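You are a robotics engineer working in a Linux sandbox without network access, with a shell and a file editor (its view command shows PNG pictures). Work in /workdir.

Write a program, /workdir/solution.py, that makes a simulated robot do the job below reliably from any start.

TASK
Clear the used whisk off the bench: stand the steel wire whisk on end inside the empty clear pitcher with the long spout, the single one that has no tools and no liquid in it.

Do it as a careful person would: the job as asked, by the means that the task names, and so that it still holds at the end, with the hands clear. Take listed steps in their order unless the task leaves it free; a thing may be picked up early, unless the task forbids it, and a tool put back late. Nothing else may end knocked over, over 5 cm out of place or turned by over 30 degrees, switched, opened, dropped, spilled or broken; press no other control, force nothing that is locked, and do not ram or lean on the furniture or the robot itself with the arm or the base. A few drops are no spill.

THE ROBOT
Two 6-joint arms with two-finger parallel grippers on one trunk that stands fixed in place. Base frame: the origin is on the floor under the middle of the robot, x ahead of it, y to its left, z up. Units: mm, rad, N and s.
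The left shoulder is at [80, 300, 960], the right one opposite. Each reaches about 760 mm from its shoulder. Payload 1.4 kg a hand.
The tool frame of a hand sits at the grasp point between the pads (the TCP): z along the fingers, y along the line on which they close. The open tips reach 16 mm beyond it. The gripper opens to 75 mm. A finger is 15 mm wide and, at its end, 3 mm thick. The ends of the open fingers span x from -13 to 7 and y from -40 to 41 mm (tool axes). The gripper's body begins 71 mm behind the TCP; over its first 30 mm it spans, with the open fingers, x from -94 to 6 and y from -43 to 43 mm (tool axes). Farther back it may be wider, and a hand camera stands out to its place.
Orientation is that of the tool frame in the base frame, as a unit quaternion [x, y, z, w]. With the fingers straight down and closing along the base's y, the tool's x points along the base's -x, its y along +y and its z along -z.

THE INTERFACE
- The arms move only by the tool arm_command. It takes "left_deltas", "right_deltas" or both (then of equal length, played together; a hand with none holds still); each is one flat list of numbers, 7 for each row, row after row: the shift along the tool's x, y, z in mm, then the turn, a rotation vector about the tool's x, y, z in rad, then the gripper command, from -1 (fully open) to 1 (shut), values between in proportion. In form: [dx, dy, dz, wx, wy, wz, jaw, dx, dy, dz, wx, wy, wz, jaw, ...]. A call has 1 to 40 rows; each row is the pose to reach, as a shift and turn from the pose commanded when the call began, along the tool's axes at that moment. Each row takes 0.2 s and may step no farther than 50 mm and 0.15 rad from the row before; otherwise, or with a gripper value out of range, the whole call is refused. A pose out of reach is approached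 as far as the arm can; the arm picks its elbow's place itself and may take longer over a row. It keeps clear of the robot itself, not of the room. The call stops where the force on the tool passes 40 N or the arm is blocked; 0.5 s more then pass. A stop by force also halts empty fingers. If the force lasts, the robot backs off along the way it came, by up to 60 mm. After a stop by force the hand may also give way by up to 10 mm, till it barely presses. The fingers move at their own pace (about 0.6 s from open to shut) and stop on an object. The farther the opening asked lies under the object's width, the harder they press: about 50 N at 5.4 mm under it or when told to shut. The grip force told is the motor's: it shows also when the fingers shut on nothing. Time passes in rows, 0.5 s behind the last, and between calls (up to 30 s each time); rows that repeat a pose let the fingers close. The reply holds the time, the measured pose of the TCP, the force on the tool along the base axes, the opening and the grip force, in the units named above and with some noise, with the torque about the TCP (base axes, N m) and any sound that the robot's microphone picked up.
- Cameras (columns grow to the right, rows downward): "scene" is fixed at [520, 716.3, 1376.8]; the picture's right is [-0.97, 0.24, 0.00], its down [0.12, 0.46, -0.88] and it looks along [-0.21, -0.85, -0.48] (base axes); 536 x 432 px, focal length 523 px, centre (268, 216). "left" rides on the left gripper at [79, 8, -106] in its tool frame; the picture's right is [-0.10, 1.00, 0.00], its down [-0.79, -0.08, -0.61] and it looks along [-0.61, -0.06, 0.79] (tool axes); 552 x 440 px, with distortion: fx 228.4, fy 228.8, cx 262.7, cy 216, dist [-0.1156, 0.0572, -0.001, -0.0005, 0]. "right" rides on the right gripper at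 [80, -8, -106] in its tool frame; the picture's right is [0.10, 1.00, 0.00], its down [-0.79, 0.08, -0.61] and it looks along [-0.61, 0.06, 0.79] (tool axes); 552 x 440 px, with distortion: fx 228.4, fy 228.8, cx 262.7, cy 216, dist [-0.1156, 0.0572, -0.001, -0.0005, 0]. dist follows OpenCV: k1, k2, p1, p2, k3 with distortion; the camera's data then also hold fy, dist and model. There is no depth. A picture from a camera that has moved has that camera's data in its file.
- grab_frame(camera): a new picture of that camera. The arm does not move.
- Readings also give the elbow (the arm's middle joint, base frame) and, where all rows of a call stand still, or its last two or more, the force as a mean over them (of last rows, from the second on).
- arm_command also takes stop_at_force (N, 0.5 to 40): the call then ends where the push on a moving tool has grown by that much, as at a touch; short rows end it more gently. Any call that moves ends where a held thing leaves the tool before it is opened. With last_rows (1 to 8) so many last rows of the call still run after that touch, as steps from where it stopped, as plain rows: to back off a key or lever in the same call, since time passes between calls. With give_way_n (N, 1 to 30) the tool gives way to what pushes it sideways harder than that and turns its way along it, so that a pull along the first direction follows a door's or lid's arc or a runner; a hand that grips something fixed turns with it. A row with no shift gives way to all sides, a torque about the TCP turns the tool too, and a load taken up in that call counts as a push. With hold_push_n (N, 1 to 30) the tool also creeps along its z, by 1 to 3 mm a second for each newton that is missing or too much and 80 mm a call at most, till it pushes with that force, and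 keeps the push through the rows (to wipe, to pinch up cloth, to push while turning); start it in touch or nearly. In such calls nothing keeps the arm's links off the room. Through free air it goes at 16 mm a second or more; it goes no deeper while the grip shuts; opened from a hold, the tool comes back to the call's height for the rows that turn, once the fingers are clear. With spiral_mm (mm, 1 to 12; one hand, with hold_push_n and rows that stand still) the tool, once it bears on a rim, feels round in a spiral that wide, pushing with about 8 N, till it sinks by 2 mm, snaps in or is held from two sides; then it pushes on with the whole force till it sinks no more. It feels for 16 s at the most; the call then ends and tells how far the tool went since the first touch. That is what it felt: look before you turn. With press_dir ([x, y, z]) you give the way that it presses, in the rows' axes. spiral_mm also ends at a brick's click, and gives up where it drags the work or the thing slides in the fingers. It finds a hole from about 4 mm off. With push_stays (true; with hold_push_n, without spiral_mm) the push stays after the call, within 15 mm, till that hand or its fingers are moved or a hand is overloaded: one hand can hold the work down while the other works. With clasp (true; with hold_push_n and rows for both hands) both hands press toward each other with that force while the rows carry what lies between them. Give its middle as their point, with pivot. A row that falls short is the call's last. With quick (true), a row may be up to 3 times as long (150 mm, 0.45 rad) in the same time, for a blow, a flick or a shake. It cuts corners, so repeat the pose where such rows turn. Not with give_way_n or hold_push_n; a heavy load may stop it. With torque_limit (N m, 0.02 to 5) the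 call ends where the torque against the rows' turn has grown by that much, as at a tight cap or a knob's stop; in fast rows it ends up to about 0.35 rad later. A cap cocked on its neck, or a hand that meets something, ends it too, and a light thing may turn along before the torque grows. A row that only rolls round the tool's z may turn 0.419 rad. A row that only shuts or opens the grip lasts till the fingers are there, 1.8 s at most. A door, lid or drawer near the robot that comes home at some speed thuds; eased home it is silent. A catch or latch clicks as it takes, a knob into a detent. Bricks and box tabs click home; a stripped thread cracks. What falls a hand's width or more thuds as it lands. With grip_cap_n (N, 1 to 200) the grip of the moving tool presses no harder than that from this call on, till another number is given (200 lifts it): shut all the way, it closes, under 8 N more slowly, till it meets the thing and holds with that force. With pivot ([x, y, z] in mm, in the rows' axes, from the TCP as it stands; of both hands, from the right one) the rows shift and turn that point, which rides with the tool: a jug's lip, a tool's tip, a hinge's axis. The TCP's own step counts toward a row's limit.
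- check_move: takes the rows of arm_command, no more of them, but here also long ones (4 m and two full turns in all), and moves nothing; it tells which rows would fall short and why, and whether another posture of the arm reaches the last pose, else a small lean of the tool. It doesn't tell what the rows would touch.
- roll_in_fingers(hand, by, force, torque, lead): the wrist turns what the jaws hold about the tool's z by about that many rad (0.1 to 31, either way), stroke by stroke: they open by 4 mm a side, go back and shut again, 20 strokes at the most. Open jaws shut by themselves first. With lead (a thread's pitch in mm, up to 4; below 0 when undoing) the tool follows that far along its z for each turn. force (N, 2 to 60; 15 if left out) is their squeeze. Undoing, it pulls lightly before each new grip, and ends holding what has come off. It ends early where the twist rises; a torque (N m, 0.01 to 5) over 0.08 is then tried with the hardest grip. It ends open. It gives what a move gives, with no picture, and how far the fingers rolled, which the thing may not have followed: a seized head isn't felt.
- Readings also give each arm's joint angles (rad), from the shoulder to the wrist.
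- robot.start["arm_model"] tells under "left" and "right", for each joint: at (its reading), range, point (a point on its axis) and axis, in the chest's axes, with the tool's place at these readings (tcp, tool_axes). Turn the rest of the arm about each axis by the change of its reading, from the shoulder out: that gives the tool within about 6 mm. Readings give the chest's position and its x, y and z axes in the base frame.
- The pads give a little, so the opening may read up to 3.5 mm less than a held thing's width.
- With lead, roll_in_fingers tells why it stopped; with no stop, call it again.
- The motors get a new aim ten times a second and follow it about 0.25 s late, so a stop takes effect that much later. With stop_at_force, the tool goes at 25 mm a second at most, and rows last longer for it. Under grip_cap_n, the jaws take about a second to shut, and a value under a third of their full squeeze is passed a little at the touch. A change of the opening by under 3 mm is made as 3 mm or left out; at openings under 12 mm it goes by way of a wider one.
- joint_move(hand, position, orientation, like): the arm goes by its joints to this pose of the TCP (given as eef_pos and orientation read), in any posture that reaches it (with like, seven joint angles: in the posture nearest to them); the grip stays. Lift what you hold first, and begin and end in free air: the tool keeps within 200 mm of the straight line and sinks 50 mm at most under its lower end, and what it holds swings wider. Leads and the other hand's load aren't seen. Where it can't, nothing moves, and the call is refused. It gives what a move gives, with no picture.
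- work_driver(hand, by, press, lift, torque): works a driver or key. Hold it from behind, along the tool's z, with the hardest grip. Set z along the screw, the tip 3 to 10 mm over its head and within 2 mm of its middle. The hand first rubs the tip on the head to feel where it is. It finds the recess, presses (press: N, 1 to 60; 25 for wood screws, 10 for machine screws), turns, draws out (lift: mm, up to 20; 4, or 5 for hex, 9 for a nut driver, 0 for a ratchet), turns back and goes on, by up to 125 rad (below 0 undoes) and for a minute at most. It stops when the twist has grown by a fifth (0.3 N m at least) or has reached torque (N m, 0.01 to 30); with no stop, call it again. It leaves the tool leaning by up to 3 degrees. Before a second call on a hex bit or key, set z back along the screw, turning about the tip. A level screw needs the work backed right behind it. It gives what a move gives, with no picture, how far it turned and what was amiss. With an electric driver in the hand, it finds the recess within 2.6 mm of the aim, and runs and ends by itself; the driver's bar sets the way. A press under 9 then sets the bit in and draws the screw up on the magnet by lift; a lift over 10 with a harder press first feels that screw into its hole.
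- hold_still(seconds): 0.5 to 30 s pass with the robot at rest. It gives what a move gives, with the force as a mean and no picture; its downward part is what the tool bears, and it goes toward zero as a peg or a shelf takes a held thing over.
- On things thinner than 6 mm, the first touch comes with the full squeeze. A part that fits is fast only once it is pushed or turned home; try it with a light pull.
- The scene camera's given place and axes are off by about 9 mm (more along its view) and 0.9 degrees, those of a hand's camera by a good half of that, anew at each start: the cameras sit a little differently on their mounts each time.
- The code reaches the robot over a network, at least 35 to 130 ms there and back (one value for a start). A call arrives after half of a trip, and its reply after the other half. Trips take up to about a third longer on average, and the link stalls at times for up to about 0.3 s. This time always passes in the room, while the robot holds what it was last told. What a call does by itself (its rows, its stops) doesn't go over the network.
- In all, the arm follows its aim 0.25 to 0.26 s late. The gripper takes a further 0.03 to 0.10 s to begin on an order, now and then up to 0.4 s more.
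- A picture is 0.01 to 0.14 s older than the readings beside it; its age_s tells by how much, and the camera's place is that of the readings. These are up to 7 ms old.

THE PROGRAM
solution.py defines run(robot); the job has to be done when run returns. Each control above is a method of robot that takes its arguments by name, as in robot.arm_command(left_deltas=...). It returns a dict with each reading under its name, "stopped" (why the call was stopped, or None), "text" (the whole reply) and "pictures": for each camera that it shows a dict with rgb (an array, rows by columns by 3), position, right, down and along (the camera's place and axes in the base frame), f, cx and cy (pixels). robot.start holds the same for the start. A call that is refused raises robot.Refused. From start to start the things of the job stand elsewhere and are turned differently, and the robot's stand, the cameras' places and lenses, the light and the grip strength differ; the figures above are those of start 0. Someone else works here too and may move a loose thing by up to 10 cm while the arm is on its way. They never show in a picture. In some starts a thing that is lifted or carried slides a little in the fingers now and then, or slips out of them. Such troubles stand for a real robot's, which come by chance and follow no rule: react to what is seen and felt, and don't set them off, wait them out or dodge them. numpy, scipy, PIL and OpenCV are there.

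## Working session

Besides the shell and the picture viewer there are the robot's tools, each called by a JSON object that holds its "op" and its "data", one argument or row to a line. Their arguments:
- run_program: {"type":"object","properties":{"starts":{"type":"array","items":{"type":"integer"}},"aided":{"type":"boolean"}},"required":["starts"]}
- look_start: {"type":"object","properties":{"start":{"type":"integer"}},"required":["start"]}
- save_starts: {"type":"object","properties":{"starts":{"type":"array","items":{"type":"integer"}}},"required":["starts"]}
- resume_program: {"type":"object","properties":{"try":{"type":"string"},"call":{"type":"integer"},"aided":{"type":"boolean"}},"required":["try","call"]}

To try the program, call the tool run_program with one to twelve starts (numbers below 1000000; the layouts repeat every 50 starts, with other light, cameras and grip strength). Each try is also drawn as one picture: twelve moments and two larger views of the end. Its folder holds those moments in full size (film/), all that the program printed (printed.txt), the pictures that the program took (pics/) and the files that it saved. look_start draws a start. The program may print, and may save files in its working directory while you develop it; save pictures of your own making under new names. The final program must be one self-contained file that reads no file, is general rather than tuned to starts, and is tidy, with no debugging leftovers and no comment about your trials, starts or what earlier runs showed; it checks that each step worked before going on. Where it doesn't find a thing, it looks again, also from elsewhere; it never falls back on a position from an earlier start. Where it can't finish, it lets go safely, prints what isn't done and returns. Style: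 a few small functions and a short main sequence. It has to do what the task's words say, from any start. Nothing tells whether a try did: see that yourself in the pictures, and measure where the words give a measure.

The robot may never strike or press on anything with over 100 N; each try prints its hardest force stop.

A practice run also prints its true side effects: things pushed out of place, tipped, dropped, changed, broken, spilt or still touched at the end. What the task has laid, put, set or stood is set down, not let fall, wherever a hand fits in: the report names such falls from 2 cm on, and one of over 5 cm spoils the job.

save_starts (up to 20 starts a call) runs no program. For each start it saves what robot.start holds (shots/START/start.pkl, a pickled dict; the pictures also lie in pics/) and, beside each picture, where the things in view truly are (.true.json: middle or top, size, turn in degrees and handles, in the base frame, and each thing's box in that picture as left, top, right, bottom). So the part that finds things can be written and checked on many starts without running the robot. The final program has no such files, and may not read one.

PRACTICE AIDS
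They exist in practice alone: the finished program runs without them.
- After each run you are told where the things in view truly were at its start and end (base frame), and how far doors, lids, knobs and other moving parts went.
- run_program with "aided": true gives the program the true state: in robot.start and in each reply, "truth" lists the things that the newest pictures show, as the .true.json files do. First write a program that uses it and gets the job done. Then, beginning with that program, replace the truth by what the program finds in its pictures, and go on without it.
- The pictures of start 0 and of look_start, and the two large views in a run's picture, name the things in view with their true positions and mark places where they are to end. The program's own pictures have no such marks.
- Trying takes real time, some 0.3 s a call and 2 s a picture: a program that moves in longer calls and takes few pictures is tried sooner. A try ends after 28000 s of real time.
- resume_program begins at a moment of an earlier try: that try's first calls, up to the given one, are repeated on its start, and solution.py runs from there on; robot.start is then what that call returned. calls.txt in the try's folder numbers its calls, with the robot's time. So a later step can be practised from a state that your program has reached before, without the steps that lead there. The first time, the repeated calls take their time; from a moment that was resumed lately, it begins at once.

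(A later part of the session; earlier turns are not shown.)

```bash
cd /workdir && ls && cat build.sh && wc -l src/*.py && cat src/f_job.py
```

```text
build.sh
dev
old
pics
runs
shots
solution.py
src
start0
trace.txt
view
#!/bin/sh
cd /workdir
if [ "$1" = final ]; then cat src/[a-f]_*.py > solution.py; else cat src/[a-f]_*.py dev/spy.py > solution.py; fi
python -c "import ast;ast.parse(open('solution.py').read())" && wc -l solution.py
  138 src/a_geom.py
   19 src/b_cam.py
  201 src/c_plan.py
  188 src/d_see.py
  107 src/e_arm.py
  287 src/f_job.py
  940 total


# ---------------------------------------------------------------- the job
FRONT_OF_BENCH = np.array([[330.0, 780.0], [-420.0, 560.0]])
ATTEMPTS = 10


class Job:
    """The robot and what it knows of the bench."""

    def __init__(self, robot):
        self.robot, self.arms = robot, [Arm(robot, hand) for hand in SIDE]
        self.pitcher = None
        self.middle = 540.0   # the x of a free strip of the bench, between its edge and the things at its back
        self.before = None    # the fixed camera's view of the empty pitcher
        self.was_over = False  # whether the whisk was last seen to near the pitcher's mouth
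        self.standing = np.empty((0, 4))

    def partner(self, arm):
        return self.arms[arm is self.arms[0]]

    def things(self):
        """What stands on the bench, as balls."""
        back = np.array([[self.middle + 310, y, BENCH + 100, 110] for y in range(-600, 601, 100)])
        return back if self.pitcher is None else np.r_[back, place_balls(self.pitcher, PITCHER_BALLS), self.standing]

    def obstacles(self, arm):
        return np.r_[self.things(), self.partner(arm).balls()]

    def park(self, *arms):
        for arm in arms:
            arm.park(self.obstacles(arm))

    def look(self, camera):
        pivots = {arm.hand: origin(arm.pose) for arm in self.arms}
        return View(camera, self.robot.grab_frame(camera=camera)["pictures"][camera], pivots.get(camera))

    def look_at(self, arm, points, eyes, also_avoid=np.empty((0, 4))):
        """A near view of some points by a hand."""
        arm.travel(plan_view(arm, points, np.r_[self.obstacles(arm), also_avoid], eyes), self.obstacles(arm))
        arm.set_jaw(arm.opening)
        return self.look(arm.hand)

    def look_near(self, points, eyes):
        """The same, by the hand on that side of the bench."""
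        arm = self.arms[int(points[:, 1].mean() < 0)]
        self.park(self.partner(arm))
        return self.look_at(arm, points, eyes)

    def follow_pitcher(self):
        """Keep the pitcher's place up to date where the fixed camera shows it."""
        view = self.look("scene")
        found = view.find(PITCHER, around(self.pitcher, 130))
        if found.score > PITCHER.sure and apart(found.pose, self.pitcher) > 15:
            self.pitcher, self.before = found.pose, view
        return view


def leads(job, thing, views):
    """Where a thing may be: by the views at hand, best first, then by views of each part of the bench."""
    yield from sorted((view.find(thing, FRONT_OF_BENCH) for view in views), key=lambda lead: -lead.score)
    for y in (120, -120, 350, -300):
        yield job.look_near(box((job.middle - 100, job.middle + 60), (y - 120, y + 120), BENCH), []).find(thing, FRONT_OF_BENCH)


def locate(job, thing, views):
    """A thing's pose on the bench, once a near view bears out an earlier one."""
    for lead in leads(job, thing, views):
        eyes = []
        while lead.score > thing.fair and len(eyes) < (3 if lead.score > thing.sure else 1):
            view = job.look_near(place(lead.pose, thing.corners), eyes)
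            near = view.find(thing, around(lead.pose, 130))
            agree = apart(near.pose, lead.pose) < 60 and angle_between(near.pose, lead.pose) < 25 * DEG
            if agree and near.score > thing.fair and max(near.score, lead.score) > thing.sure:
                return near.pose
            lead = near if near.score > thing.sure else lead
            eyes.append(view.eye)
    raise Setback(f"the {thing.name} is not to be seen on the bench")


def survey(job):
    """Find the pitcher; gives the pose of the lying whisk."""
    views = [job.look(camera) for camera in ("scene", *SIDE)]
    found = views[0].find(PITCHER, FRONT_OF_BENCH)
    job.pitcher = found.pose if found.score > PITCHER.sure else locate(job, PITCHER, views)
    job.before = views[0]
    job.middle = max(job.middle, origin(job.pitcher)[0])
    return locate(job, WHISK, views) @ LYING


def aim_at_handle(job, arm, tool, held):
    """Correct a grip on the lying whisk by what the hand sees from just above it."""
    for _ in range(4):
        view, guess = job.look(arm.hand), tool @ held
        match = view.near_match if held[0, 2] > 0 else view.handle_match
        whisk, score = refit(guess, PICK_ALONG, [(match, inv(view.camera))], 12, 4 * DEG)
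        if score < 0.3:
            break
        was, now = (shift(place(pose, PICK_ALONG * Z[None])[0] * [1, 1, 0]) @ turn(Z, np.arctan2(pose[1, 2], pose[0, 2]))
                    for pose in (guess, whisk))
        tool = now @ inv(was) @ tool
        arm.go_exactly(over(tool))
        if apart(was, now) < 15:
            return tool
    raise Setback("the whisk's handle is not under the hand")


def pick_up(job, whisk):
    """Take the whisk with the hand whose partner can stand it in the pitcher."""
    def price(arm):
        passed = inv(grip_pose(PASS_ALONG, 20 * DEG, 1))
        return (plan_pick(arm.hand, whisk, job.things())[1]
                + min(plan_insert(OTHER[arm.hand], passed, job.pitcher)[1], BARRED / 2))

    arm = min(job.arms, key=price)
    job.park(job.partner(arm))
    tool, cost = plan_pick(arm.hand, whisk, job.obstacles(arm))
    if cost >= BARRED:
        raise Setback("no clear pose within reach to pick the whisk up")
    held = inv(tool) @ whisk
    arm.opening = 60.0
    arm.travel(over(tool), job.obstacles(arm))
    tool = aim_at_handle(job, arm, tool, held)
    lower_finger = 22 * abs(tool[2, 1])
    arm.move_in(shift((20 + lower_finger) * Z) @ tool)
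    arm.touch_down(60)
    arm.play(shift(-np.linspace(0.4, 1, 6)[:, None] * lower_finger * Z) @ arm.aim, np.array([48, 36, 24, 12, 0, 0.0]))
    arm.set_jaw(0)
    if not arm.grips_handle():
        raise Setback("the fingers did not shut on the whisk's handle")
    arm.held = held
    arm.move_out()
    return arm


def sight_handle(job, taker, guess, grip):
    """The pose of the whisk in the other hand, from three looks on the way to it."""
    whisk, sightings = guess, []
    for stop in ([0, -12, -80], [0, 12, -65], [0, 0, -42]):
        taker.move_in(whisk @ grip @ shift(np.array(stop)))
        view = job.look(taker.hand)
        sightings.append((view.handle_match, inv(view.camera)))
        fitted, score = refit(guess, 190, sightings, 16, 5 * DEG)
        seen = score > 0.1 + 0.2 * len(sightings)
        whisk = fitted if seen else whisk
    if not seen:
        raise Setback("the whisk's handle is not in front of the other hand")
    return whisk


def hand_over(job, giver):
    """Pass the whisk to the other hand, which grips it near the handle's end."""
    job.follow_pitcher()
    taker = job.partner(giver)
    give, take = plan_pass(giver.hand, giver.held, job.middle, job.things())
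    grip = inv(give @ giver.held) @ take
    giver.travel(give, job.obstacles(giver))
    guess = giver.pose @ giver.held
    taker.opening = 72.0
    taker.travel(guess @ grip @ shift(-80 * Z), job.obstacles(taker))
    taker.move_in(sight_handle(job, taker, guess, grip) @ grip)
    taker.set_jaw(30, 0, 0)
    if not taker.grips_handle():
        raise Setback("the other hand did not get hold of the whisk")
    taker.held, taker.way_out = inv(grip), None
    giver.let_go(giver.aim @ BACK)
    return taker


def insertion(job, holder):
    """The whisk's poses beside the pitcher, over it and in it."""
    poses, cost = plan_insert(holder.hand, holder.held, job.pitcher)
    if cost >= BARRED:
        raise Setback("no clear pose within reach to stand the whisk in the pitcher")
    return poses


def sight_head(job, guess, earlier):
    """Where the whisk's head has come to with respect to the pitcher, in views from the places of earlier ones.

    Gives the whisk's pose or None, and for each camera that shows the pitcher where it shows it.
    """
    sightings, places = [], {}
    for before in earlier:
        view = job.look(before.name)
        found = view.find(PITCHER, around(job.pitcher, 130))
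        if found.score > PITCHER.fair and angle_between(found.pose, job.pitcher) < 25 * DEG:
            places[view.name] = found.pose
            frame = found.seen @ inv(found.pose) @ shift(origin(found.pose) - origin(job.pitcher))
            if abs(unit(origin(frame @ guess)) @ (frame @ guess)[:3, 2]) < np.cos(25 * DEG):
                sightings.append((view.since(before).head_match, frame))
    whisk, score = refit(guess, 170, sightings, 15, 7 * DEG) if sightings else (None, 0)
    return whisk if score > 0.25 + 0.15 * len(sightings) else None, places


def line_up(job, holder):
    """Bring the whisk over the pitcher's mouth while the free hand and the fixed camera watch."""
    watcher, eyes = job.partner(holder), []
    for _ in range(5):
        job.park(watcher)
        scene = job.follow_pitcher()
        poses = insertion(job, holder)
        aside, hover, down = poses @ inv(holder.held)
        job.was_over = True
        holder.travel(aside, job.obstacles(holder))
        points = np.r_[place(job.pitcher, PITCHER.corners * [0.7, 1, 1]), place(poses[1], 150 * Z[None])]
        swept = arm_balls(holder.hand, solve(holder.hand, np.stack([hover, down]))[0], holder.held).reshape(-1, 4)
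        earlier = [job.look_at(watcher, points, [scene.eye, origin(hover), *eyes], swept), job.look("scene")]
        eyes.append(earlier[0].eye)
        holder.go_exactly(hover)
        whisk, places = sight_head(job, holder.pose @ holder.held, earlier)
        if whisk is not None:
            holder.held = inv(holder.pose) @ whisk
            _, hover, down = insertion(job, holder)
            if apart(whisk, hover) < 40 and angle_between(whisk, hover) < 25 * DEG:
                holder.go_exactly(hover @ inv(holder.held))
                return down, places
    raise Setback("the whisk is not seen over the pitcher's mouth")


def stand_whisk(job, holder, down, places):
    """Lower the whisk till it bears on the pitcher's floor, and leave it there."""
    holder.move_in(shift(35 * Z) @ down @ inv(holder.held))
    holder.touch_down(96)
    if origin(holder.pose @ holder.held)[2] > BENCH + 50:
        raise Setback("the whisk met something above the pitcher's floor")
    for camera, pose in places.items():
        found = job.look(camera).find(PITCHER, around(pose, 130))
        if found.score > PITCHER.sure and apart(found.pose, pose) > 35:
            raise Setback("the pitcher is no longer where it was")
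    holder.go(shift(6 * Z) @ holder.aim)
    job.standing = place_balls(down, np.array([[0, 0, z, 35] for z in (160, 210)]))
    holder.let_go(shift(20 * Z) @ holder.aim @ BACK)


def whisk_stands(job):
    """Whether the fixed camera shows that a whisk has come to stand in the pitcher."""
    view = job.look("scene")
    seen, change = view.find(PITCHER, around(job.pitcher, 130)).seen, view.since(job.before)

    def cost(toward, lean, x, y):
        return -change.whisk_match(seen @ turn(Z, toward) @ shift(vectors(x, y, PITCHER_FLOOR)) @ turn(Y, lean), True)

    return search(cost, [(-4, 4), (8 * DEG, 38 * DEG), (-28, 28), (-18, 18)], first=6000, count=900)[1] < -0.38


def lay_down(job, arm):
    job.was_over = False
    job.park(job.partner(arm))
    tool = plan_lay(arm.hand, arm.held, job.middle, job.obstacles(arm))
    arm.travel(over(tool), job.obstacles(arm))
    arm.move_in(shift(25 * Z) @ tool)
    arm.touch_down(72)
    arm.let_go(over(tool))


def step_back(job):
    """Take the hands out from among the things; a whisk that is still held goes back on the bench."""
    for arm in job.arms:
        if arm.held is None and arm.opening < 55:
            arm.set_jaw(55)
        arm.move_out()
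    for arm in job.arms:
        if arm.held is not None:
            lay_down(job, arm)


def attempt(job):
    job.was_over = False
    holder = hand_over(job, pick_up(job, survey(job)))
    stand_whisk(job, holder, *line_up(job, holder))


def run(robot):
    job = Job(robot)
    for attempts_left in range(ATTEMPTS, -1, -1):
        try:
            step_back(job)
            job.park(*job.arms)
            if job.was_over and whisk_stands(job):
                print("The whisk stands in the pitcher.")
                return
            if attempts_left:
                attempt(job)
        except (Setback, robot.Refused) as trouble:
            print("Setback:", trouble)
    print("Not done: the whisk is not seen standing in the pitcher.")
```

```bash
cd /workdir && cat src/a_geom.py src/b_cam.py src/c_plan.py
```

```text
"""Stand the wire whisk on its head in the empty long-spout pitcher.

One hand picks the whisk up by its handle and passes it to the other, which lowers it into
the pitcher while the free hand's camera watches.  Units: mm, rad, N; poses are 4x4 matrices.
"""
from collections import namedtuple

import cv2
import numpy as np
from numpy.linalg import inv
from scipy.optimize import differential_evolution
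from scipy.spatial.transform import Rotation, Slerp

X, Y, Z = np.eye(3)
DEG = np.pi / 180
RNG = np.random.default_rng(0)

# ---------------------------------------------------------------- sizes of the things
BENCH = 900.0
WHISK_LENGTH, NECK, HANDLE_RADIUS = 233.0, 135.0, 7.0
# A whisk's frame sits at the tip of its head, z toward the handle.  Rows: z, radius.
HEAD = np.array([[0, 0], [1, 7], [5, 12], [12, 15.5], [25, 17], [45, 15.5], [70, 12], [100, 7], [NECK, 2.5]])
# A pitcher's frame sits under the middle of its floor, x toward the spout.
PITCHER_FLOOR, PITCHER_HEIGHT = 4.0, 148.0

# Things as balls (x, y, z, radius), to keep clear of.
WHISK_BALLS = np.array([[0, 0, z, r] for z, r in [(17, 18), (45, 18), (75, 15), (105, 12), (135, 12),
                                                  (160, 12), (190, 12), (222, 12)]])
PITCHER_BALLS = np.array([[0, 0, 40, 52], [0, 0, 90, 58], [75, 0, 115, 32], [105, 0, 132, 20], [128, 0, 142, 10],
                          [-85, 0, 130, 20], [-97, 0, 95, 16], [-97, 0, 65, 16]]
                         + [[44 * np.cos(a), 44 * np.sin(a), 122, 23] for a in np.arange(8) * 45 * DEG])
HAND_BALLS = np.array([[-2, 29, 6, 11], [-2, -29, 6, 11], [-12, 34, -20, 19], [-12, -34, -20, 19],
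                       [-18, 38, -50, 25], [-18, -38, -50, 25], [-62, 32, -62, 22], [-62, -32, -62, 22],
                       [-44, 0, -88, 45], [-44, 0, -130, 35], [30, 0, -114, 14], [60, 0, -114, 14],
                       [88, 0, -116, 20]])

# ---------------------------------------------------------------- the arms
SIDE = {"left": 1, "right": -1}
OTHER = {"left": "right", "right": "left"}
UPPER_ARM, FOREARM, FOREARM_BEND, WRIST = 264.0, 252.2, 0.2402, 74.0
WRIST_TO_TCP = np.array([44.0, 0.0, 166.3])
JOINT_LOW = np.array([-1.5, -1.0, 0.5, -1.535, 0.035, -2.059])
JOINT_HIGH = np.array([1.5, 2.059, 2.7, 1.535, 3.106, 2.059])


def norm(v):
    return np.linalg.norm(v, axis=-1)


def unit(v):
    return v / norm(v)[..., None]


def shift(offset):
    """Poses that only translate."""
    pose = np.tile(np.eye(4), np.shape(offset)[:-1] + (1, 1))
    pose[..., :3, 3] = offset
    return pose


def turn(axis, angle=1.0):
    """Poses that only rotate."""
    vector = np.asarray(angle)[..., None] * axis
    pose = shift(np.zeros(vector.shape))
    pose[..., :3, :3] = Rotation.from_rotvec(vector.reshape(-1, 3)).as_matrix().reshape(vector.shape + (3,))
    return pose


def place(pose, points):
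    """Points given in a pose's own frame, in the outer frame."""
    return points @ np.swapaxes(pose[..., :3, :3], -1, -2) + pose[..., None, :3, 3]


def place_balls(pose, balls):
    centres = place(pose, balls[:, :3])
    return np.concatenate([centres, np.broadcast_to(balls[:, 3:], centres.shape[:-1] + (1,))], -1)


def origin(pose):
    return pose[..., :3, 3]


def apart(pose, other):
    """Distance between two poses as seen from above."""
    return norm((origin(pose) - origin(other))[..., :2])


def angle_between(poses, others):
    return Rotation.from_matrix((inv(poses) @ others)[..., :3, :3]).magnitude()


def links(hand, joints):
    """Poses of the elbow, the two wrist joints and the tool."""
    side, q = SIDE[hand], np.moveaxis(joints, -1, 0)
    shoulder = shift([60, 300 * side, 960]) @ turn(Z, -side * q[0]) @ shift(20 * X) @ turn(Y, q[1])
    elbow = shoulder @ shift(UPPER_ARM * Z) @ turn(Y, q[2] - FOREARM_BEND)
    pitch = elbow @ shift(FOREARM * Z) @ turn(Y, q[3] + FOREARM_BEND)
    yaw = pitch @ shift(WRIST * Z) @ turn(X, -side * (q[4] - np.pi / 2))
    return elbow, pitch, yaw, yaw @ turn(Z, -side * q[5]) @ shift(WRIST_TO_TCP)


def solve(hand, tool):
    """Joint angles for tool poses, and how far they stay inside their limits (below 0: out of reach)."""
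    side = SIDE[hand]
    wrist = place(tool, -WRIST_TO_TCP[None])[..., 0, :] - [60, 300 * side, 960]
    heading = np.arctan2(wrist[..., 1], wrist[..., 0])
    m = turn(Z, -heading) @ tool
    pitch = (np.arctan2(m[..., 0, 2], m[..., 2, 2]) + 0.5) % (2 * np.pi) - 0.5
    out = norm(wrist[..., :2]) - 20 - WRIST * np.sin(pitch)
    up = wrist[..., 2] - WRIST * np.cos(pitch)
    bend = np.arccos(np.clip((out ** 2 + up ** 2 - UPPER_ARM ** 2 - FOREARM ** 2) / (2 * UPPER_ARM * FOREARM), -1, 1))
    lift = np.arctan2(out, up) - np.arctan2(FOREARM * np.sin(bend), UPPER_ARM + FOREARM * np.cos(bend))
    joints = np.stack([-side * heading, lift, bend + FOREARM_BEND, pitch - lift - bend - FOREARM_BEND,
                       np.pi / 2 + side * np.arcsin(np.clip(m[..., 1, 2], -1, 1)),
                       -side * np.arctan2(m[..., 1, 0], m[..., 1, 1])], -1)
    return joints, np.minimum(joints - JOINT_LOW, JOINT_HIGH - joints).min(-1)


def arm_balls(hand, joints, held=None):
    """An arm as balls; held is the whisk's pose in the tool's frame, if it is to be counted in."""
    elbow, pitch, yaw, tool = links(hand, joints)
    parts = [place_balls(tool, HAND_BALLS),
             place_balls(yaw, np.array([[0, 0, 0, 42], [-65, 0, -5, 42]])),
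             place_balls(pitch, np.array([[0, 0, 0, 45]])),
             place_balls(elbow, np.array([[0, 0, z, 40] for z in (0, 60, 120, 180)]))]
    if held is not None:
        parts.append(place_balls(tool @ held, WHISK_BALLS))
    return np.concatenate(parts, -2)


def gap(balls, others):
    """Least distance between two sets of balls."""
    a, b = balls[..., :, None, :], others[..., None, :, :]
    return (norm(a[..., :3] - b[..., :3]) - a[..., 3] - b[..., 3]).min((-1, -2))


def over_bench(balls):
    return (balls[..., 2] - balls[..., 3]).min(-1) - BENCH


# ---------------------------------------------------------------- cameras
def camera_pose(picture):
    pose = shift(np.asarray(picture["position"], float))
    pose[:3, :3] = np.transpose([picture["right"], picture["down"], picture["along"]])
    return pose


def pixels(picture, seen):
    """Where points given in the camera's frame lie in its picture."""
    depth = np.maximum(seen[..., 2], 1e-3)
    x, y = np.clip(seen[..., 0] / depth, -3, 3), np.clip(seen[..., 1] / depth, -3, 3)
    k1, k2, p1, p2 = (float(k) for k in picture.get("dist", np.zeros(4))[:4])
    r2 = x * x + y * y
    gain = 1 + r2 * (k1 + k2 * r2)
    return np.stack([picture["cx"] + picture["f"] * (x * gain + 2 * p1 * x * y + p2 * (r2 + 2 * x * x)),
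                     picture["cy"] + picture.get("fy", picture["f"]) * (y * gain + 2 * p2 * x * y + p1 * (r2 + 2 * y * y))],
                    -1)


# ---------------------------------------------------------------- planning
PICK_ALONG, PASS_ALONG = 154.0, 206.0   # where on the whisk the two hands grip
ASIDE = np.array([85.0, 0.0, 195.0])    # where the whisk's tip waits, from the pitcher toward the shoulder
HOVER = np.array([0.0, 0.0, 188.0])     # where it is before it goes in
LEAN = 13 * DEG                         # the lean it is left with
BACK = shift(-70 * Z)                   # from a grip to where the fingers are clear of it
BARRED = 1000.0                         # the cost of what must not be
# A lying whisk, in a frame on the bench under its middle.
LYING = shift(12 * Z) @ turn(Z, np.pi) @ turn(Y, -np.pi / 2 - 0.042) @ shift(-WHISK_LENGTH / 2 * Z)


class Setback(Exception):
    """A step did not work out."""


def search(cost, bounds, first=4000, count=600, rounds=8, step=None):
    """The cheapest parameters within bounds and their cost: ever fewer samples go on, in ever smaller steps."""
    def rate(samples):
        parts = np.array_split(samples.reshape(-1, len(low)), samples[..., 0].size // 1000 + 1)
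        return np.concatenate([cost(*part.T) for part in parts]).reshape(samples.shape[:-1])

    low, high = np.array(bounds, float).T
    step = 0.03 * (high - low) if step is None else np.array(step)
    pool = RNG.uniform(low, high, (first, len(low)))
    costs = rate(pool)
    for done in np.linspace(0, 1, rounds):
        keep = np.argsort(costs)[:int(np.ceil((count / 15) ** (1 - done)))]
        moves = 0.15 ** done * step * RNG.standard_cauchy((len(keep), count // len(keep), len(low)))
        tries = np.clip(pool[keep, None] + moves, low, high)
        tries, costs = np.concatenate([pool[keep, None], tries], 1), np.c_[costs[keep], rate(tries)]
        pool, costs = tries[np.arange(len(keep)), costs.argmin(1)], costs.min(1)
    return pool[0], costs[0]


def polish(cost, rough, margin):
    """The cheapest parameters within a margin of rough ones, and their cost."""
    result = differential_evolution(lambda p: cost(*p), np.c_[rough - margin, rough + margin], x0=rough, maxiter=50,
                                    strategy="currenttobest1bin", recombination=0.9, tol=0, polish=False, rng=RNG,
                                    vectorized=True, updating="deferred")
    return result.x, result.fun


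def plan(cost, bounds, purpose, **options):
    found, price = search(cost, bounds, **options)
    if price >= BARRED:
        raise Setback(f"no clear pose within reach {purpose}")
    return found


def want(value, least, enough):
    """A cost that is 0 for a value that is enough, 1 at its least and barred below that."""
    short = (enough - value) / (enough - least)
    return np.where(short > 1, BARRED * short, np.maximum(short, 0) ** 2)


def vectors(*columns):
    return np.stack(np.broadcast_arrays(*columns), -1)


def grip_pose(along, slant, side):
    """Tool poses in the whisk's frame, with the fingers coming from its +x.

    along: where on its axis; slant: how far the fingers point toward the head;
    side: above 0 with the hand's camera toward the head, else toward the handle's end.
    """
    return shift(along * Z) @ turn(Y, -np.pi / 2 - slant) @ turn(Z, np.pi * (side > 0))


def over(tool):
    """Where a hand waits before it goes down to a grip on the bench."""
    return shift(25 * Z) @ tool @ shift(-45 * Z)


def plan_pick(hand, whisk, obstacles):
    """The tool pose with which a hand best takes the lying whisk by its handle, and what that costs."""
    def tools(slant, lean, side):
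        tool = whisk @ turn(Z, lean) @ grip_pose(PICK_ALONG, slant, side)
        tips = place(tool, np.array([[x, y, 16] for x in (-8, 5) for y in (-10, 10)]))
        return tool @ shift(((tips[..., 2].min(-1) - BENCH) / -tool[..., 2, 2])[..., None] * Z)

    def cost(slant, lean, side):
        tool = tools(slant, lean, side)
        joints, slack = solve(hand, np.stack([tool, over(tool)]))
        camera_low = -slant * np.sign(side)
        return ((lean / DEG / 10) ** 2 + (slant / DEG / 25) ** 2 + want(camera_low, -28 * DEG, -20 * DEG)
                + 4 * want(slack.min(0), 0, 0.15) + 15 * want(gap(arm_balls(hand, joints), obstacles).min(0), 5, 50)
                + (side > 0) * 2 * np.maximum(slant / DEG / 20 + 0.5, 0))

    found, price = search(cost, [(-42 * DEG, 42 * DEG), (-42 * DEG, 42 * DEG), (-1, 1)], first=1500, count=200)
    return tools(*found), price


def plan_lay(hand, held, middle, obstacles):
    """A tool pose that lays the held whisk on the free part of the bench, where both hands reach it."""
    def whisks(y, yaw, spin):
        return shift(vectors(middle, y, BENCH)) @ turn(Z, yaw) @ LYING @ turn(Z, spin)

    def cost(y, yaw, spin):
        tool = whisks(y, yaw, spin) @ inv(held)
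        joints, slack = solve(hand, np.stack([tool, over(tool)]))
        room = gap(arm_balls(hand, joints, held), obstacles).min(0)
        return (4 * want(slack.min(0), 0, 0.15) + 15 * want(room, 10, 80) + 10 * want(-tool[..., 2, 2], 0.6, 1)
                + (tool[..., 2, 1] / 0.15) ** 2 + ((y - 50) / 100) ** 2)

    return whisks(*plan(cost, [(-250, 350), (-4, 4), (-4, 4)], "to lay the whisk down")) @ inv(held)


def plan_pass(giver, held, middle, obstacles):
    """Tool poses of the giver and the taker for passing the whisk, low over the free part of the bench."""
    taker = OTHER[giver]
    back = np.stack([np.eye(4), BACK])[:, None]

    def tools(x, y, z, heading, pitch, roll, round_whisk, slant):
        give = shift(vectors(x, y * SIDE[giver], z)) @ turn(Z, heading * SIDE[giver]) @ turn(Y, pitch) @ turn(Z, roll)
        return give, give @ held @ turn(Z, round_whisk) @ grip_pose(PASS_ALONG, slant, 1) @ shift(7 * Z)

    def cost(*parameters):
        give, take = tools(*parameters)
        (q_give, slack_give), (q_take, slack_take) = solve(giver, give @ back), solve(taker, take @ back)
        price = 6 * want(np.minimum(slack_give, slack_take).min(0), 0.05, 0.3)
        ok = price < BARRED
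        giving, taking = arm_balls(giver, q_give[0, ok]), arm_balls(taker, q_take[:, ok])
        whisk = place_balls(give[ok] @ held, WHISK_BALLS)
        both = np.concatenate([giving, *taking, whisk], -2)
        price[ok] += (8 * want(gap(both, obstacles), 30, 100) + 8 * want(over_bench(both), 30, 60)
                      + 12 * want(gap(giving, taking[0]), 5, 30)
                      + (whisk[:, 4, 2] - BENCH) / 100 + np.abs(whisk[:, 4, 0] - middle) / 40)
        return price + 3 * BARRED * ~ok

    return tools(*plan(cost, [(450, 660), (-160, 240), (980, 1200), (-1.8, 0.4), (1.2, 2.9), (-2.5, 2.5), (-4, 4),
                              (10 * DEG, 28 * DEG)], "to pass the whisk", first=30000, count=1000, rounds=10))


def plan_insert(hand, held, pitcher):
    """Poses of the whisk beside the pitcher, over it and on its floor, leaning away from the spout; their cost."""
    to_shoulder = place(inv(pitcher), np.array([[60, 300 * SIDE[hand], 0]]))[0]
    homeward = np.arctan2(to_shoulder[1], to_shoulder[0])

    def whisks(toward, spin, entry):
        above = [turn(Z, homeward) @ shift(tip) @ turn(Y, entry) @ turn(Z, spin - homeward) for tip in (ASIDE, HOVER)]
        down = turn(Z, toward) @ shift(10 * X + PITCHER_FLOOR * Z) @ turn(Y, LEAN) @ turn(Z, spin - toward)
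        return pitcher @ np.stack([*above, down])

    def cost(toward, spin, entry):
        joints, slack = solve(hand, whisks(toward, spin, entry) @ inv(held))
        room = gap(arm_balls(hand, joints[-1]), place_balls(pitcher, PITCHER_BALLS))
        return (6 * want(slack.min(0), 0.04, 0.3) + 6 * want(room, 5, 40) + ((toward - np.pi) / DEG / 70) ** 2
                + (entry / DEG / 25) ** 2 + (joints[..., 4] - np.pi / 2).mean(0) ** 2)

    found, price = search(cost, [(90 * DEG, 270 * DEG), (-4, 4), (0, 30 * DEG)], first=1500, count=200)
    return whisks(*found), price


def plan_route(hand, start, goal, held, obstacles):
    """Joint angles to go through from start to goal, bent away from the direct way as far as needed."""
    t = np.linspace(0, 1, 21)[:, None, None]

    def routes(*detour):
        early, late = vectors(*detour[:6]), vectors(*detour[6:])
        return start + t * (goal - start) + 3 * t * (1 - t) * ((1 - t) * early + t * late)

    def cost(*detour):
        joints = routes(*detour)
        balls = arm_balls(hand, joints, held)
        room = np.minimum(gap(balls, obstacles), over_bench(balls))
        wanted = np.minimum(55, np.minimum(room[0] + 200 * t[..., 0], room[-1] + 200 * (1 - t[..., 0])))
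        slack = np.minimum(joints - JOINT_LOW, JOINT_HIGH - joints).min(-1)
        return (norm(np.diff(balls[..., :3], axis=0)).mean(-1).sum(0) / 30 + np.maximum(wanted - room, 0).max(0)
                + want(room.min(0) - np.minimum(room[[0, -1]].min(0) - 5, 15), 0, 5)
                + want(slack.min(0) - np.minimum(slack[[0, -1]].min(0) - 0.01, 0.03), 0, 0.01))

    direct = np.zeros((12, 1))
    if cost(*direct)[0] > norm(np.diff(arm_balls(hand, routes(*direct), held)[..., :3], axis=0)).mean(-1).sum() / 30 + 4:
        direct = plan(cost, [(-1, 1)] * 12, "on the way", first=200, count=60, rounds=6)
    return routes(*direct)[:, 0]


def plan_view(arm, points, obstacles, eyes):
    """A tool pose from which the hand's camera sees the points beside its fingers, from above and unlike other eyes."""
    rows, columns = arm.picture["rgb"].shape[:2]
    middle = points.mean(0)

    def cameras(heading, rise, distance, roll, nod, pan):
        return (shift(middle) @ turn(Z, heading) @ turn(Y, np.pi / 2 + rise) @ shift(-distance[..., None] * Z)
                @ turn(Z, roll - np.pi / 2) @ turn(X, -nod) @ turn(Y, pan))

    def cost(heading, rise, distance, *turns):
        camera = cameras(heading, rise, distance, *turns)
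        joints, slack = solve(arm.hand, camera @ inv(arm.mount))
        balls = arm_balls(arm.hand, joints)
        u, v = np.moveaxis(pixels(arm.picture, place(inv(camera), points)), -1, 0)
        inside = np.minimum.reduce([u, columns - u, v, rows - v, np.maximum(185 - v, np.abs(u - columns / 2) - 190)])
        again = sum(np.exp(8 * (unit(origin(camera) - middle) @ unit(eye - middle) - 1)) for eye in eyes)
        return (distance / 100 - 3 * np.sin(rise) + 3 * again + 3 * want(inside.min(-1), 0, 45) + want(slack, 0.05, 0.2)
                + 3 * want(np.minimum(gap(balls, obstacles), over_bench(balls) - 110), 35, 80)
                + 0.15 * norm(joints - arm.joints))

    bounds = [(-2.2, 2.2), (0.4, 1.5), (240, 600), (1.2, 5.1), (0, 0.7), (-0.6, 0.6)]
    return cameras(*plan(cost, bounds, "to look from", first=8000, count=600)) @ inv(arm.mount)
```

```bash
cd /workdir && cat src/d_see.py src/e_arm.py; cat dev/spy.py dev/brief.sh
```

```text
# ---------------------------------------------------------------- seeing
def line(corners, count):
    """Points at even distances along a chain of straight pieces."""
    corners = np.array(corners, float)
    way = np.r_[0, np.cumsum(norm(np.diff(corners, axis=0)))]
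    return np.stack([np.interp(np.linspace(0, way[-1], count), way, column) for column in corners.T], -1)


def blur(image, sigma):
    return cv2.GaussianBlur(image, (0, 0), sigma)


HALF_RIM = np.array([[-58, 0, 134], [-55, 20, 134], [-45, 38, 134], [-29, 51, 134], [-10, 59, 134], [15, 59, 134],
                     [36, 51, 134], [51, 40, 134], [64, 31, 136], [80, 24.5, 138], [103, 18, 143], [123, 11, 147],
                     [131, 6, 148], [134, 0, 148]])
RIM = line(np.r_[HALF_RIM, HALF_RIM[-2::-1] * [1, -1, 1]], 48)
FOOT = place(turn(Z, np.linspace(0, 2 * np.pi, 20)), np.array([[40, 0, 3]]))[:, 0]
WALL = line([[40, 0, 3], [60, 0, 134]], 11)
WIRE = line([[0, side * r, z] for side in (-1, 1) for z, r in HEAD[::side]], 33)
HANDLE = line([[0, 4.5, NECK], [0, 7, NECK + 5], [0, 7, 229], [0, 4.5, 233], [0, -4.5, 233], [0, -7, 229],
               [0, -7, NECK + 5], [0, -4.5, NECK], [0, 4.5, NECK]], 33)
ROOTS = line([[0, 7, 100], [0, 2.5, NECK]], 8)
BEYOND = line([[0, 7, WHISK_LENGTH + 2], [0, 7, WHISK_LENGTH + 20]], 5)
GIRTH = [(z, np.interp(z, *HEAD.T) if z < NECK else HANDLE_RADIUS) for z in np.linspace(5, 229, 21)]
INSIDE = np.array([[0, part * r, z] for z, r in GIRTH for part in (-0.6, 0, 0.6)])
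BESIDE = np.array([[0, side * (r + 10), z] for z, r in GIRTH[::2] for side in (-1, 1)]
                  + [[0, y, z] for y in (-5, 0, 5) for z in (-10, WHISK_LENGTH + 10)])
HOOK = line([[-60, 8, 133], [-87, 8, 132], [-97, 8, 123], [-100, 8, 62]], 9)


def edge_field(rgb):
    """For each pixel the doubled direction of the edge there, about as long for faint edges as for strong ones."""
    colours = rgb.astype(np.float32)
    image = blur(np.dstack([colours.mean(2), 1.5 * (colours[..., 2] - colours[..., :2].mean(2))]), 0.8)
    down, right = np.gradient(image, axis=(0, 1))
    energy = (right ** 2 + down ** 2).sum(2)
    around = blur(energy, 3)
    scale = (around + blur(energy, 1)) / 2 + 2 * max(np.percentile(around, 25), 0.1)
    return np.dstack([(down ** 2 - right ** 2).sum(2), -2 * (right * down).sum(2)]) / scale[..., None]


def darkness(rgb):
    """How much darker each pixel is than the bright ground near it, from 0 to 1."""
    grey = blur(rgb.astype(np.float32).mean(2), 1.2)
    ground = blur(cv2.morphologyEx(grey, cv2.MORPH_CLOSE, np.ones((41, 41))), 4)
    return 1 - grey / np.maximum(ground, 0.7 * np.percentile(grey, 80))


def sample(image, spots, outside=0):
    spots = spots.reshape(-1, *spots.shape[-2:]).astype(np.float32)
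    return cv2.remap(image, spots, None, cv2.INTER_LINEAR, borderValue=outside)


def follows(field, lines):
    """How surely lines in a picture follow its edges: about 0 by chance, 1 for long lines on clear edges."""
    steps = np.concatenate([np.diff(spots, axis=-2) for spots in lines], -2)
    found = sample(field, np.concatenate([spots[..., 1:, :] for spots in lines], -2) - steps / 2)
    (across, down), lengths = np.moveaxis(steps, -1, 0), norm(steps) + 1e-6
    agreement = (found[..., 0] * (across ** 2 - down ** 2) + found[..., 1] * 2 * across * down) / lengths
    return agreement.sum(-1) / np.sqrt(lengths.sum(-1) * np.maximum(lengths.sum(-1), 450))


def toward_camera(seen):
    """The same poses, turned about their z till their x points to the camera."""
    eye = origin(inv(seen))
    return seen @ turn(Z, np.arctan2(eye[..., 1], eye[..., 0]))


# A thing's pose on the bench, its pose in the camera's frame, and how well it matches there.
Sighting = namedtuple("Sighting", "pose seen score")


class View:
    """A picture, with a camera that may truly be turned a little about a pivot."""

    def __init__(self, name, picture, pivot=None):
        self.name, self.picture, self.rgb, self.camera = name, picture, picture["rgb"], camera_pose(picture)
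        self.eye = origin(self.camera)
        self.pivot, self.doubt = (self.eye, 0.8 * DEG) if pivot is None else (pivot, 4 * DEG)
        edges = edge_field(self.rgb)
        self.edges = [blur(edges, sigma) - blur(edges, 8) for sigma in (2.0, 0.8)]
        self.darkness = darkness(self.rgb)

    def spots(self, seen, points):
        return pixels(self.picture, place(seen, points))

    def on_bench(self, height, x, y, yaw, nod, roll):
        """A thing's pose on the bench and in the camera's frame, if the camera is off by nod and roll."""
        ray = unit(vectors(x, y, BENCH + height) - self.eye)
        error = turn(np.asarray(nod)[..., None] * unit(np.cross(Z, ray)) + np.asarray(roll)[..., None] * ray)
        camera = shift(self.pivot) @ error @ shift(-self.pivot) @ self.camera
        ray = (error[..., :3, :3] @ ray[..., None])[..., 0]
        reach = (BENCH + height - origin(camera)[..., 2:]) / np.minimum(ray[..., 2:], -0.1)
        pose = shift(origin(camera) + reach * ray - height * Z) @ turn(Z, yaw)
        return pose, inv(camera) @ pose

    def find(self, thing, area):
        """The pose on the bench at which a thing matches best within an area."""
        def cost(sharp, x, y, yaw, nod, roll):
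            pose, seen = self.on_bench(thing.height, x, y, yaw, nod, roll)
            outside = norm(origin(pose)[:, :2] - np.clip(origin(pose)[:, :2], *area.T))
            return 0.012 * (nod ** 2 + roll ** 2) / self.doubt ** 2 + outside / 200 - thing.match(self, seen, sharp)

        first = int(np.diff(area).prod() / 40) + 2000
        step = np.array([2, 2, 0.1, self.doubt / 3, self.doubt / 3])
        errors = [(-2.8 * self.doubt, 2.8 * self.doubt)] * 2
        rough = sorted((search(lambda *p: cost(False, *p), [*area, (yaw, yaw + 1.7), *errors], first, first // 8 + 150,
                               10, step) for yaw in np.arange(4) * np.pi / 2), key=lambda result: result[1])
        found, price = min((polish(lambda *p: cost(True, *p), start, np.array([12, 12, 0.15, self.doubt, self.doubt]))
                            for start, _ in rough[:2]), key=lambda result: result[1])
        return Sighting(*self.on_bench(thing.height, *found), -price)

    def pitcher_match(self, seen, sharp):
        eye, facing = origin(inv(seen)), toward_camera(seen)
        half = np.arccos(np.clip((40 + 0.15 * eye[..., 2]) / norm(eye[..., :2]), -1, 1))
        return follows(self.edges[sharp], [self.spots(facing @ turn(Z, side * half), WALL) for side in (-1, 1)]
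                       + [self.spots(seen, points) for points in (RIM, FOOT, HOOK, HOOK * [1, -1, 1])])

    def shading(self, facing, parts, plainly_dark):
        """Whether so many sevenths of a whisk, from its tip on, are half dark and have plain ground round them."""
        beside = BESIDE[BESIDE[:, 2] < parts * WHISK_LENGTH / 6]
        ground = np.abs(sample(self.darkness, self.spots(facing, beside), outside=0.3)).mean(-1)
        dark = sample(self.darkness, self.spots(facing, INSIDE[:9 * parts])).reshape(-1, parts, 9).mean(-1)
        return np.interp(dark, [0, plainly_dark, 0.4, 0.7], [0, 1, 1, -1]).mean(-1) - 3 * ground

    def whisk_match(self, seen, sharp):
        facing = toward_camera(seen)
        lines = [self.spots(facing, points) for points in (WIRE, WIRE * [1, 0.4, 1], HANDLE)]
        return 0.5 * self.shading(facing, 7, 0.2) + follows(self.edges[sharp], lines)

    def head_match(self, seen, sharp):
        facing = toward_camera(seen)
        lines = [self.spots(facing, WIRE * [1, part, 1]) for part in (1, 1, 0.4)]
        return 0.3 * self.shading(facing, 4, 0.1) + follows(self.edges[sharp], lines)

    def lying_match(self, seen, sharp):
        return self.whisk_match(seen @ LYING, sharp)

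    def handle_match(self, seen, sharp):
        """The outline of the handle, which does not go on beyond its end, and of the wires next to it."""
        facing = toward_camera(seen)
        lines = [self.spots(facing, points) for points in (HANDLE, ROOTS, ROOTS * [1, -1, 1], BEYOND, BEYOND * [1, -1, 1])]
        return follows(self.edges[sharp], lines[:3]) - 0.4 * follows(self.edges[sharp], lines[3:])

    def near_match(self, seen, sharp):
        return 0.6 * (self.handle_match(seen, sharp) + self.whisk_match(seen, sharp))

    def since(self, earlier):
        """A view of only what has become darker since an earlier one from the same place."""
        now, then = (blur(view.rgb.astype(np.float32).mean(2), 0.7) + 12 for view in (self, earlier))
        ratio = now / then
        change = 230 * np.minimum(ratio / np.median(ratio[then > np.median(then)]), 1)
        return View(self.name, {**self.picture, "rgb": np.dstack([change] * 3)})


def box(*ranges):
    return np.stack(np.meshgrid(*ranges), -1).reshape(-1, 3).astype(float)


# How a thing is recognised, the height of its middle, the corners round it, and the scores that are fair and sure.
Thing = namedtuple("Thing", "name match height corners fair sure")
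PITCHER = Thing("pitcher", View.pitcher_match, 70, box((-85, 110), (-60, 60), (0, PITCHER_HEIGHT)), 0.35, 0.52)
WHISK = Thing("whisk", View.lying_match, 12, box((-140, 140), (-50, 50), 0), 0.48, 0.57)


def around(pose, distance):
    return origin(pose)[:2, None] + [-distance, distance]


def refit(guess, along, sightings, slack, tilt):
    """A whisk's pose near a guess, and how well it matches.

    sightings: pairs of a match and the pose of the guess's outer frame in that camera's frame.
    The guess may be off by slack at the point along its axis, and by tilt about that point.
    """
    def poses(x, y, z, about_x, about_y):
        return guess @ shift(vectors(x, y, z + along)) @ turn(vectors(about_x, about_y, 0)) @ shift(-along * Z)

    def cost(sharp, *parameters):
        return (0.01 * norm(vectors(*parameters) / doubt) ** 2
                - sum(match(frame @ poses(*parameters), sharp) for match, frame in sightings))

    doubt = np.array([slack] * 3 + [tilt] * 2)
    rough, _ = search(lambda *p: cost(False, *p), np.c_[-3 * doubt, 3 * doubt], 8000, 1500, 10, doubt / 6)
    found, price = polish(lambda *p: cost(True, *p), rough, doubt)
    return poses(*found), -price


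# ---------------------------------------------------------------- moving
class Arm:
    """One arm: its readings, the pose it was last told, and the whisk's pose in its hand if it holds it."""

    def __init__(self, robot, hand):
        self.robot, self.hand = robot, hand
        self.read(robot.start)
        self.aim, self.opening, self.held = self.pose, 75.0, None
        self.picture = robot.start["pictures"][hand]
        self.mount = inv(self.pose) @ camera_pose(self.picture)
        self.home = shift([290, 250 * SIDE[hand], 1140]) @ turn(Z, -15 * DEG * SIDE[hand]) @ turn(Y, 148 * DEG)
        self.way_out = shift([-20, 0, max(BENCH + 110 - origin(self.pose)[2], 0)]) @ self.pose

    def read(self, reply):
        self.pose = shift(np.array(reply[self.hand + "_eef_pos"], float))
        self.pose[:3, :3] = Rotation.from_quat(reply[self.hand + "_orientation"]).as_matrix()
        self.joints = np.delete(reply[self.hand + "_joint angles"], 2)
        self.width = reply[self.hand + "_width"]

    def grips_handle(self):
        return 8 < self.width < 19

    def balls(self):
        return arm_balls(self.hand, self.joints, self.held)

    def play(self, poses, openings):
        """Send rows; a stop on the way or the loss of the whisk is a setback."""
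        for first in range(0, len(poses), 40):
            rows, widths = inv(self.aim) @ poses[first:first + 40], openings[first:first + 40]
            table = np.c_[origin(rows), Rotation.from_matrix(rows[:, :3, :3]).as_rotvec(), 1 - 2 * widths / 75]
            reply = self.robot.arm_command(**{self.hand + "_deltas": table.ravel().tolist()})
            self.read(reply)
            self.aim, self.opening = self.pose if reply["stopped"] else self.aim @ rows[-1], widths[-1]
            if self.held is not None and not self.grips_handle():
                self.held = None
                raise Setback(f"the whisk left the {self.hand} hand")
            if reply["stopped"]:
                raise Setback(f"the {self.hand} arm stopped: {reply['stopped']}")

    def set_jaw(self, *openings):
        widths = np.array(openings + openings[-1:] * 2, float)
        self.play(np.tile(self.aim, (len(widths), 1, 1)), widths)

    def follow(self, poses, step):
        """Go through closely spaced poses, at most a step in each row."""
        poses = np.concatenate([self.aim[None], poses])
        lengths = np.maximum(norm(np.diff(origin(poses), axis=0)) / step, angle_between(poses[:-1], poses[1:]) / 0.13)
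        way = np.r_[0, np.cumsum(lengths + 1e-9)]
        marks = np.linspace(0, way[-1], int(np.ceil(way[-1])) + 1)[1:]
        rows = shift(np.stack([np.interp(marks, way, column) for column in origin(poses).T], -1))
        rows[:, :3, :3] = Slerp(way, Rotation.from_matrix(poses[:, :3, :3]))(marks).as_matrix()
        self.play(rows, np.full(len(rows), self.opening))

    def go(self, pose):
        self.follow(pose[None], 25)

    def go_exactly(self, pose):
        """Straight to a pose, making up for the distance at which the soft joints come to rest."""
        self.go(pose)
        for _ in range(2):
            miss = origin(pose) - origin(self.pose)
            if norm(miss) > 45:
                raise Setback(f"the {self.hand} arm did not get to where it was sent")
            if norm(miss) > 3:
                self.go(shift(miss) @ self.aim)

    def travel(self, pose, obstacles):
        """To a pose by the joints, round the obstacles."""
        route = plan_route(self.hand, solve(self.hand, self.aim)[0], solve(self.hand, pose)[0], self.held, obstacles)
        self.follow(links(self.hand, route[1:])[-1], 40)

    def move_in(self, pose):
        """Straight to a pose among things, keeping the way out in mind."""
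        self.way_out = self.aim
        self.go_exactly(pose)

    def move_out(self):
        if self.way_out is not None:
            self.go(self.way_out)
            self.way_out = None

    def touch_down(self, limit):
        """Creep down till the tool no longer follows."""
        for _ in range(int(limit / 6)):
            before = origin(self.pose)[2]
            self.go(shift(-6 * Z) @ self.aim)
            if before - origin(self.pose)[2] < 2.2 and origin(self.pose)[2] - origin(self.aim)[2] > 9:
                return
        raise Setback(f"the {self.hand} hand felt nothing under it")

    def let_go(self, way_out):
        """Open slowly, then take the hand away."""
        self.held, self.way_out = None, way_out
        self.set_jaw(14, 17, 20, 24, 30, 40, 55)
        self.move_out()

    def park(self, obstacles):
        """Go home, by an absolute move in the end if the rows have drifted."""
        if not np.allclose(self.aim, self.home, atol=1e-3):
            self.travel(self.home, obstacles)
        if norm(origin(self.pose) - origin(self.home)) > 18 or angle_between(self.pose, self.home) > 5 * DEG:
            self.read(self.robot.joint_move(hand=self.hand, position=origin(self.home).tolist(),
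                                            orientation=Rotation.from_matrix(self.home[:3, :3]).as_quat().tolist(),
                                            like=np.insert(solve(self.hand, self.home)[0], 2, 0).tolist()))
            self.aim = self.home


import pickle, sys, time
np.set_printoptions(precision=2,suppress=True,linewidth=200)
TXT=open('texts.txt','w');LOG=[];TR=[];TRUE={};JOBS=[];SUM=[]
def callers():
    f=sys._getframe(2);out=[]
    while f:
        out.append(f.f_code.co_name);f=f.f_back
    skip={'play','follow','go','<listcomp>','<genexpr>','look','_call','attempt','run','<lambda>','look_at'}
    return [n for n in out[:out.index('run')] if n not in skip] or ['attempt']
def note(*a):
    if not TR: TR.append(open('trace.txt','w'))
    print(*a,file=TR[0],flush=True)
def update(r):
    for t in r.get('truth') or []:
        if t['name']=='whisk':
            TRUE['w']=t;TRUE['whisk']=shift([*t['centre'][:2],BENCH])@turn(Z,t['yaw']*DEG)
        if t['name']=='tall pitcher' and t['top'][0]<790: TRUE['pitcher']=shift([*t['top'][:2],BENCH])@turn(Z,t['yaw']*DEG)
        if t['name']=='long spout pitcher' and t['centre'][0]<790: TRUE['pitcher']=shift([*t['centre'][:2],BENCH])@turn(Z,t['yaw']*DEG)@shift(-17*X)
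def inhand(a):
    return (place(inv(a.pose@a.held),np.array([TRUE['w']['centre']]))[0]-116.5*Z).round() if a.held is not None and 'w' in TRUE else ''
class Spy:
    def __init__(s,robot): s.robot=robot;s.start=robot.start;s.Refused=robot.Refused;update(robot.start)
    def arm_command(s,**k):
        r=s.robot.arm_command(**k);update(r);h=list(k)[0].split('_')[0];a=[a for a in JOBS[0].arms if a.hand==h][0];a.read(r);w=TRUE.get('w')
        note('%.1f'%r['clock'],'<'.join(callers()),h[0],origin(a.pose).round(),'F',np.round(r[h+'_contact_force']),'w',a.width,r['stopped'] or '',w and (w['centre'],w['yaw']),inhand(a),origin(TRUE['pitcher'])[:2].round() if 'pitcher' in TRUE else '')
        TXT.write('%s %s\n'%(r['clock'],r['text'].replace('\n',' | ')));TXT.flush()
        return r
    def joint_move(s,**k):
        note('JOINT MOVE');SUM.append('JM');return s.robot.joint_move(**k)
    def grab_frame(s,camera):
        r=s.robot.grab_frame(camera=camera);update(r);A=JOBS[0].arms
        LOG.append(dict(cam=camera,tag='<'.join(callers()),pic=r['pictures'][camera],truth=r.get('truth'),true=dict(TRUE),pose={a.hand:a.pose for a in A},joints={a.hand:a.joints for a in A},held={a.hand:a.held for a in A},pitcher=JOBS[0].pitcher,fits=[]))
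        r['pictures'][camera]['id']=len(LOG)-1
        note('look #%d'%(len(LOG)-1),camera,LOG[-1]['tag'],np.round(r['pictures'][camera]['position']))
        return r
_find,_refit,_run,_init=View.find,refit,run,Job.__init__
def find(s,thing,area):
    t0=time.process_time();f=_find(s,thing,area);e=LOG[s.picture['id']];e['fits'].append((thing.name,f.seen,f.score,f.pose,area));T=e['true'].get(thing.name)
    d=inv(T)@f.pose if T is not None else f.pose
    note('  find #%d %s %s %.2f'%(s.picture['id'],s.name,thing.name,f.score),'err' if T is not None else 'at',origin(d)[:2].round(),round(np.degrees(np.arctan2(d[1,0],d[0,0]))),'%.1fs'%(time.process_time()-t0))
    return f
def refit(guess,along,sightings,slack,tilt):
    W,m=_refit(guess,along,sightings,slack,tilt);d=inv(guess)@W;ms=[]
    for f,T in sightings:
        ms.append(f(T@W[None],True)[0]);LOG[f.__self__.picture['id']]['fits'].append(('refit',T@W,ms[-1],T@guess,(f.__name__,guess,along,T,slack,tilt)))
    note('  refit',callers()[0],sightings[0][0].__name__,[f.__self__.picture['id'] for f,_ in sightings],'%.2f'%m,np.array(ms),'shift',(place(d,along*Z[None])[0]-along*Z).round(),'tilt',np.degrees(d[:2,2]).round())
    return W,m
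_search=search
def search(cost,bounds,*a,**k):
    r=_search(cost,bounds,*a,**k);c=sys._getframe(1).f_code.co_name
    if c=='plan': c=sys._getframe(2).f_code.co_name
    if c in('whisk_stands','plan_insert','plan_pass','plan_view','plan_lay','plan_pick'): note('  search',c,'%.2f'%r[1],r[0])
    return r
def init(s,robot): _init(s,robot);JOBS.append(s)
View.find,Job.__init__=find,init
_print=print
def print(*a,**k):
    _print(*a,**k)
    if 'file' not in k: note('PRINT',*a)
def run(robot):
    try: _run(Spy(robot))
    finally: pickle.dump(LOG,open('log.pkl','wb'))
#!/bin/sh
grep -E "find|refit|PRINT|stopped|JOINT|move_out<pick_up|set_jaw<hand_over| stand_whisk|travel<line_up r" "$1"/trace.txt | sed -e 's/ [0-9.]*s$//' -e 's/; the commanded pose is now the measured one//' | cut -c1-175
```

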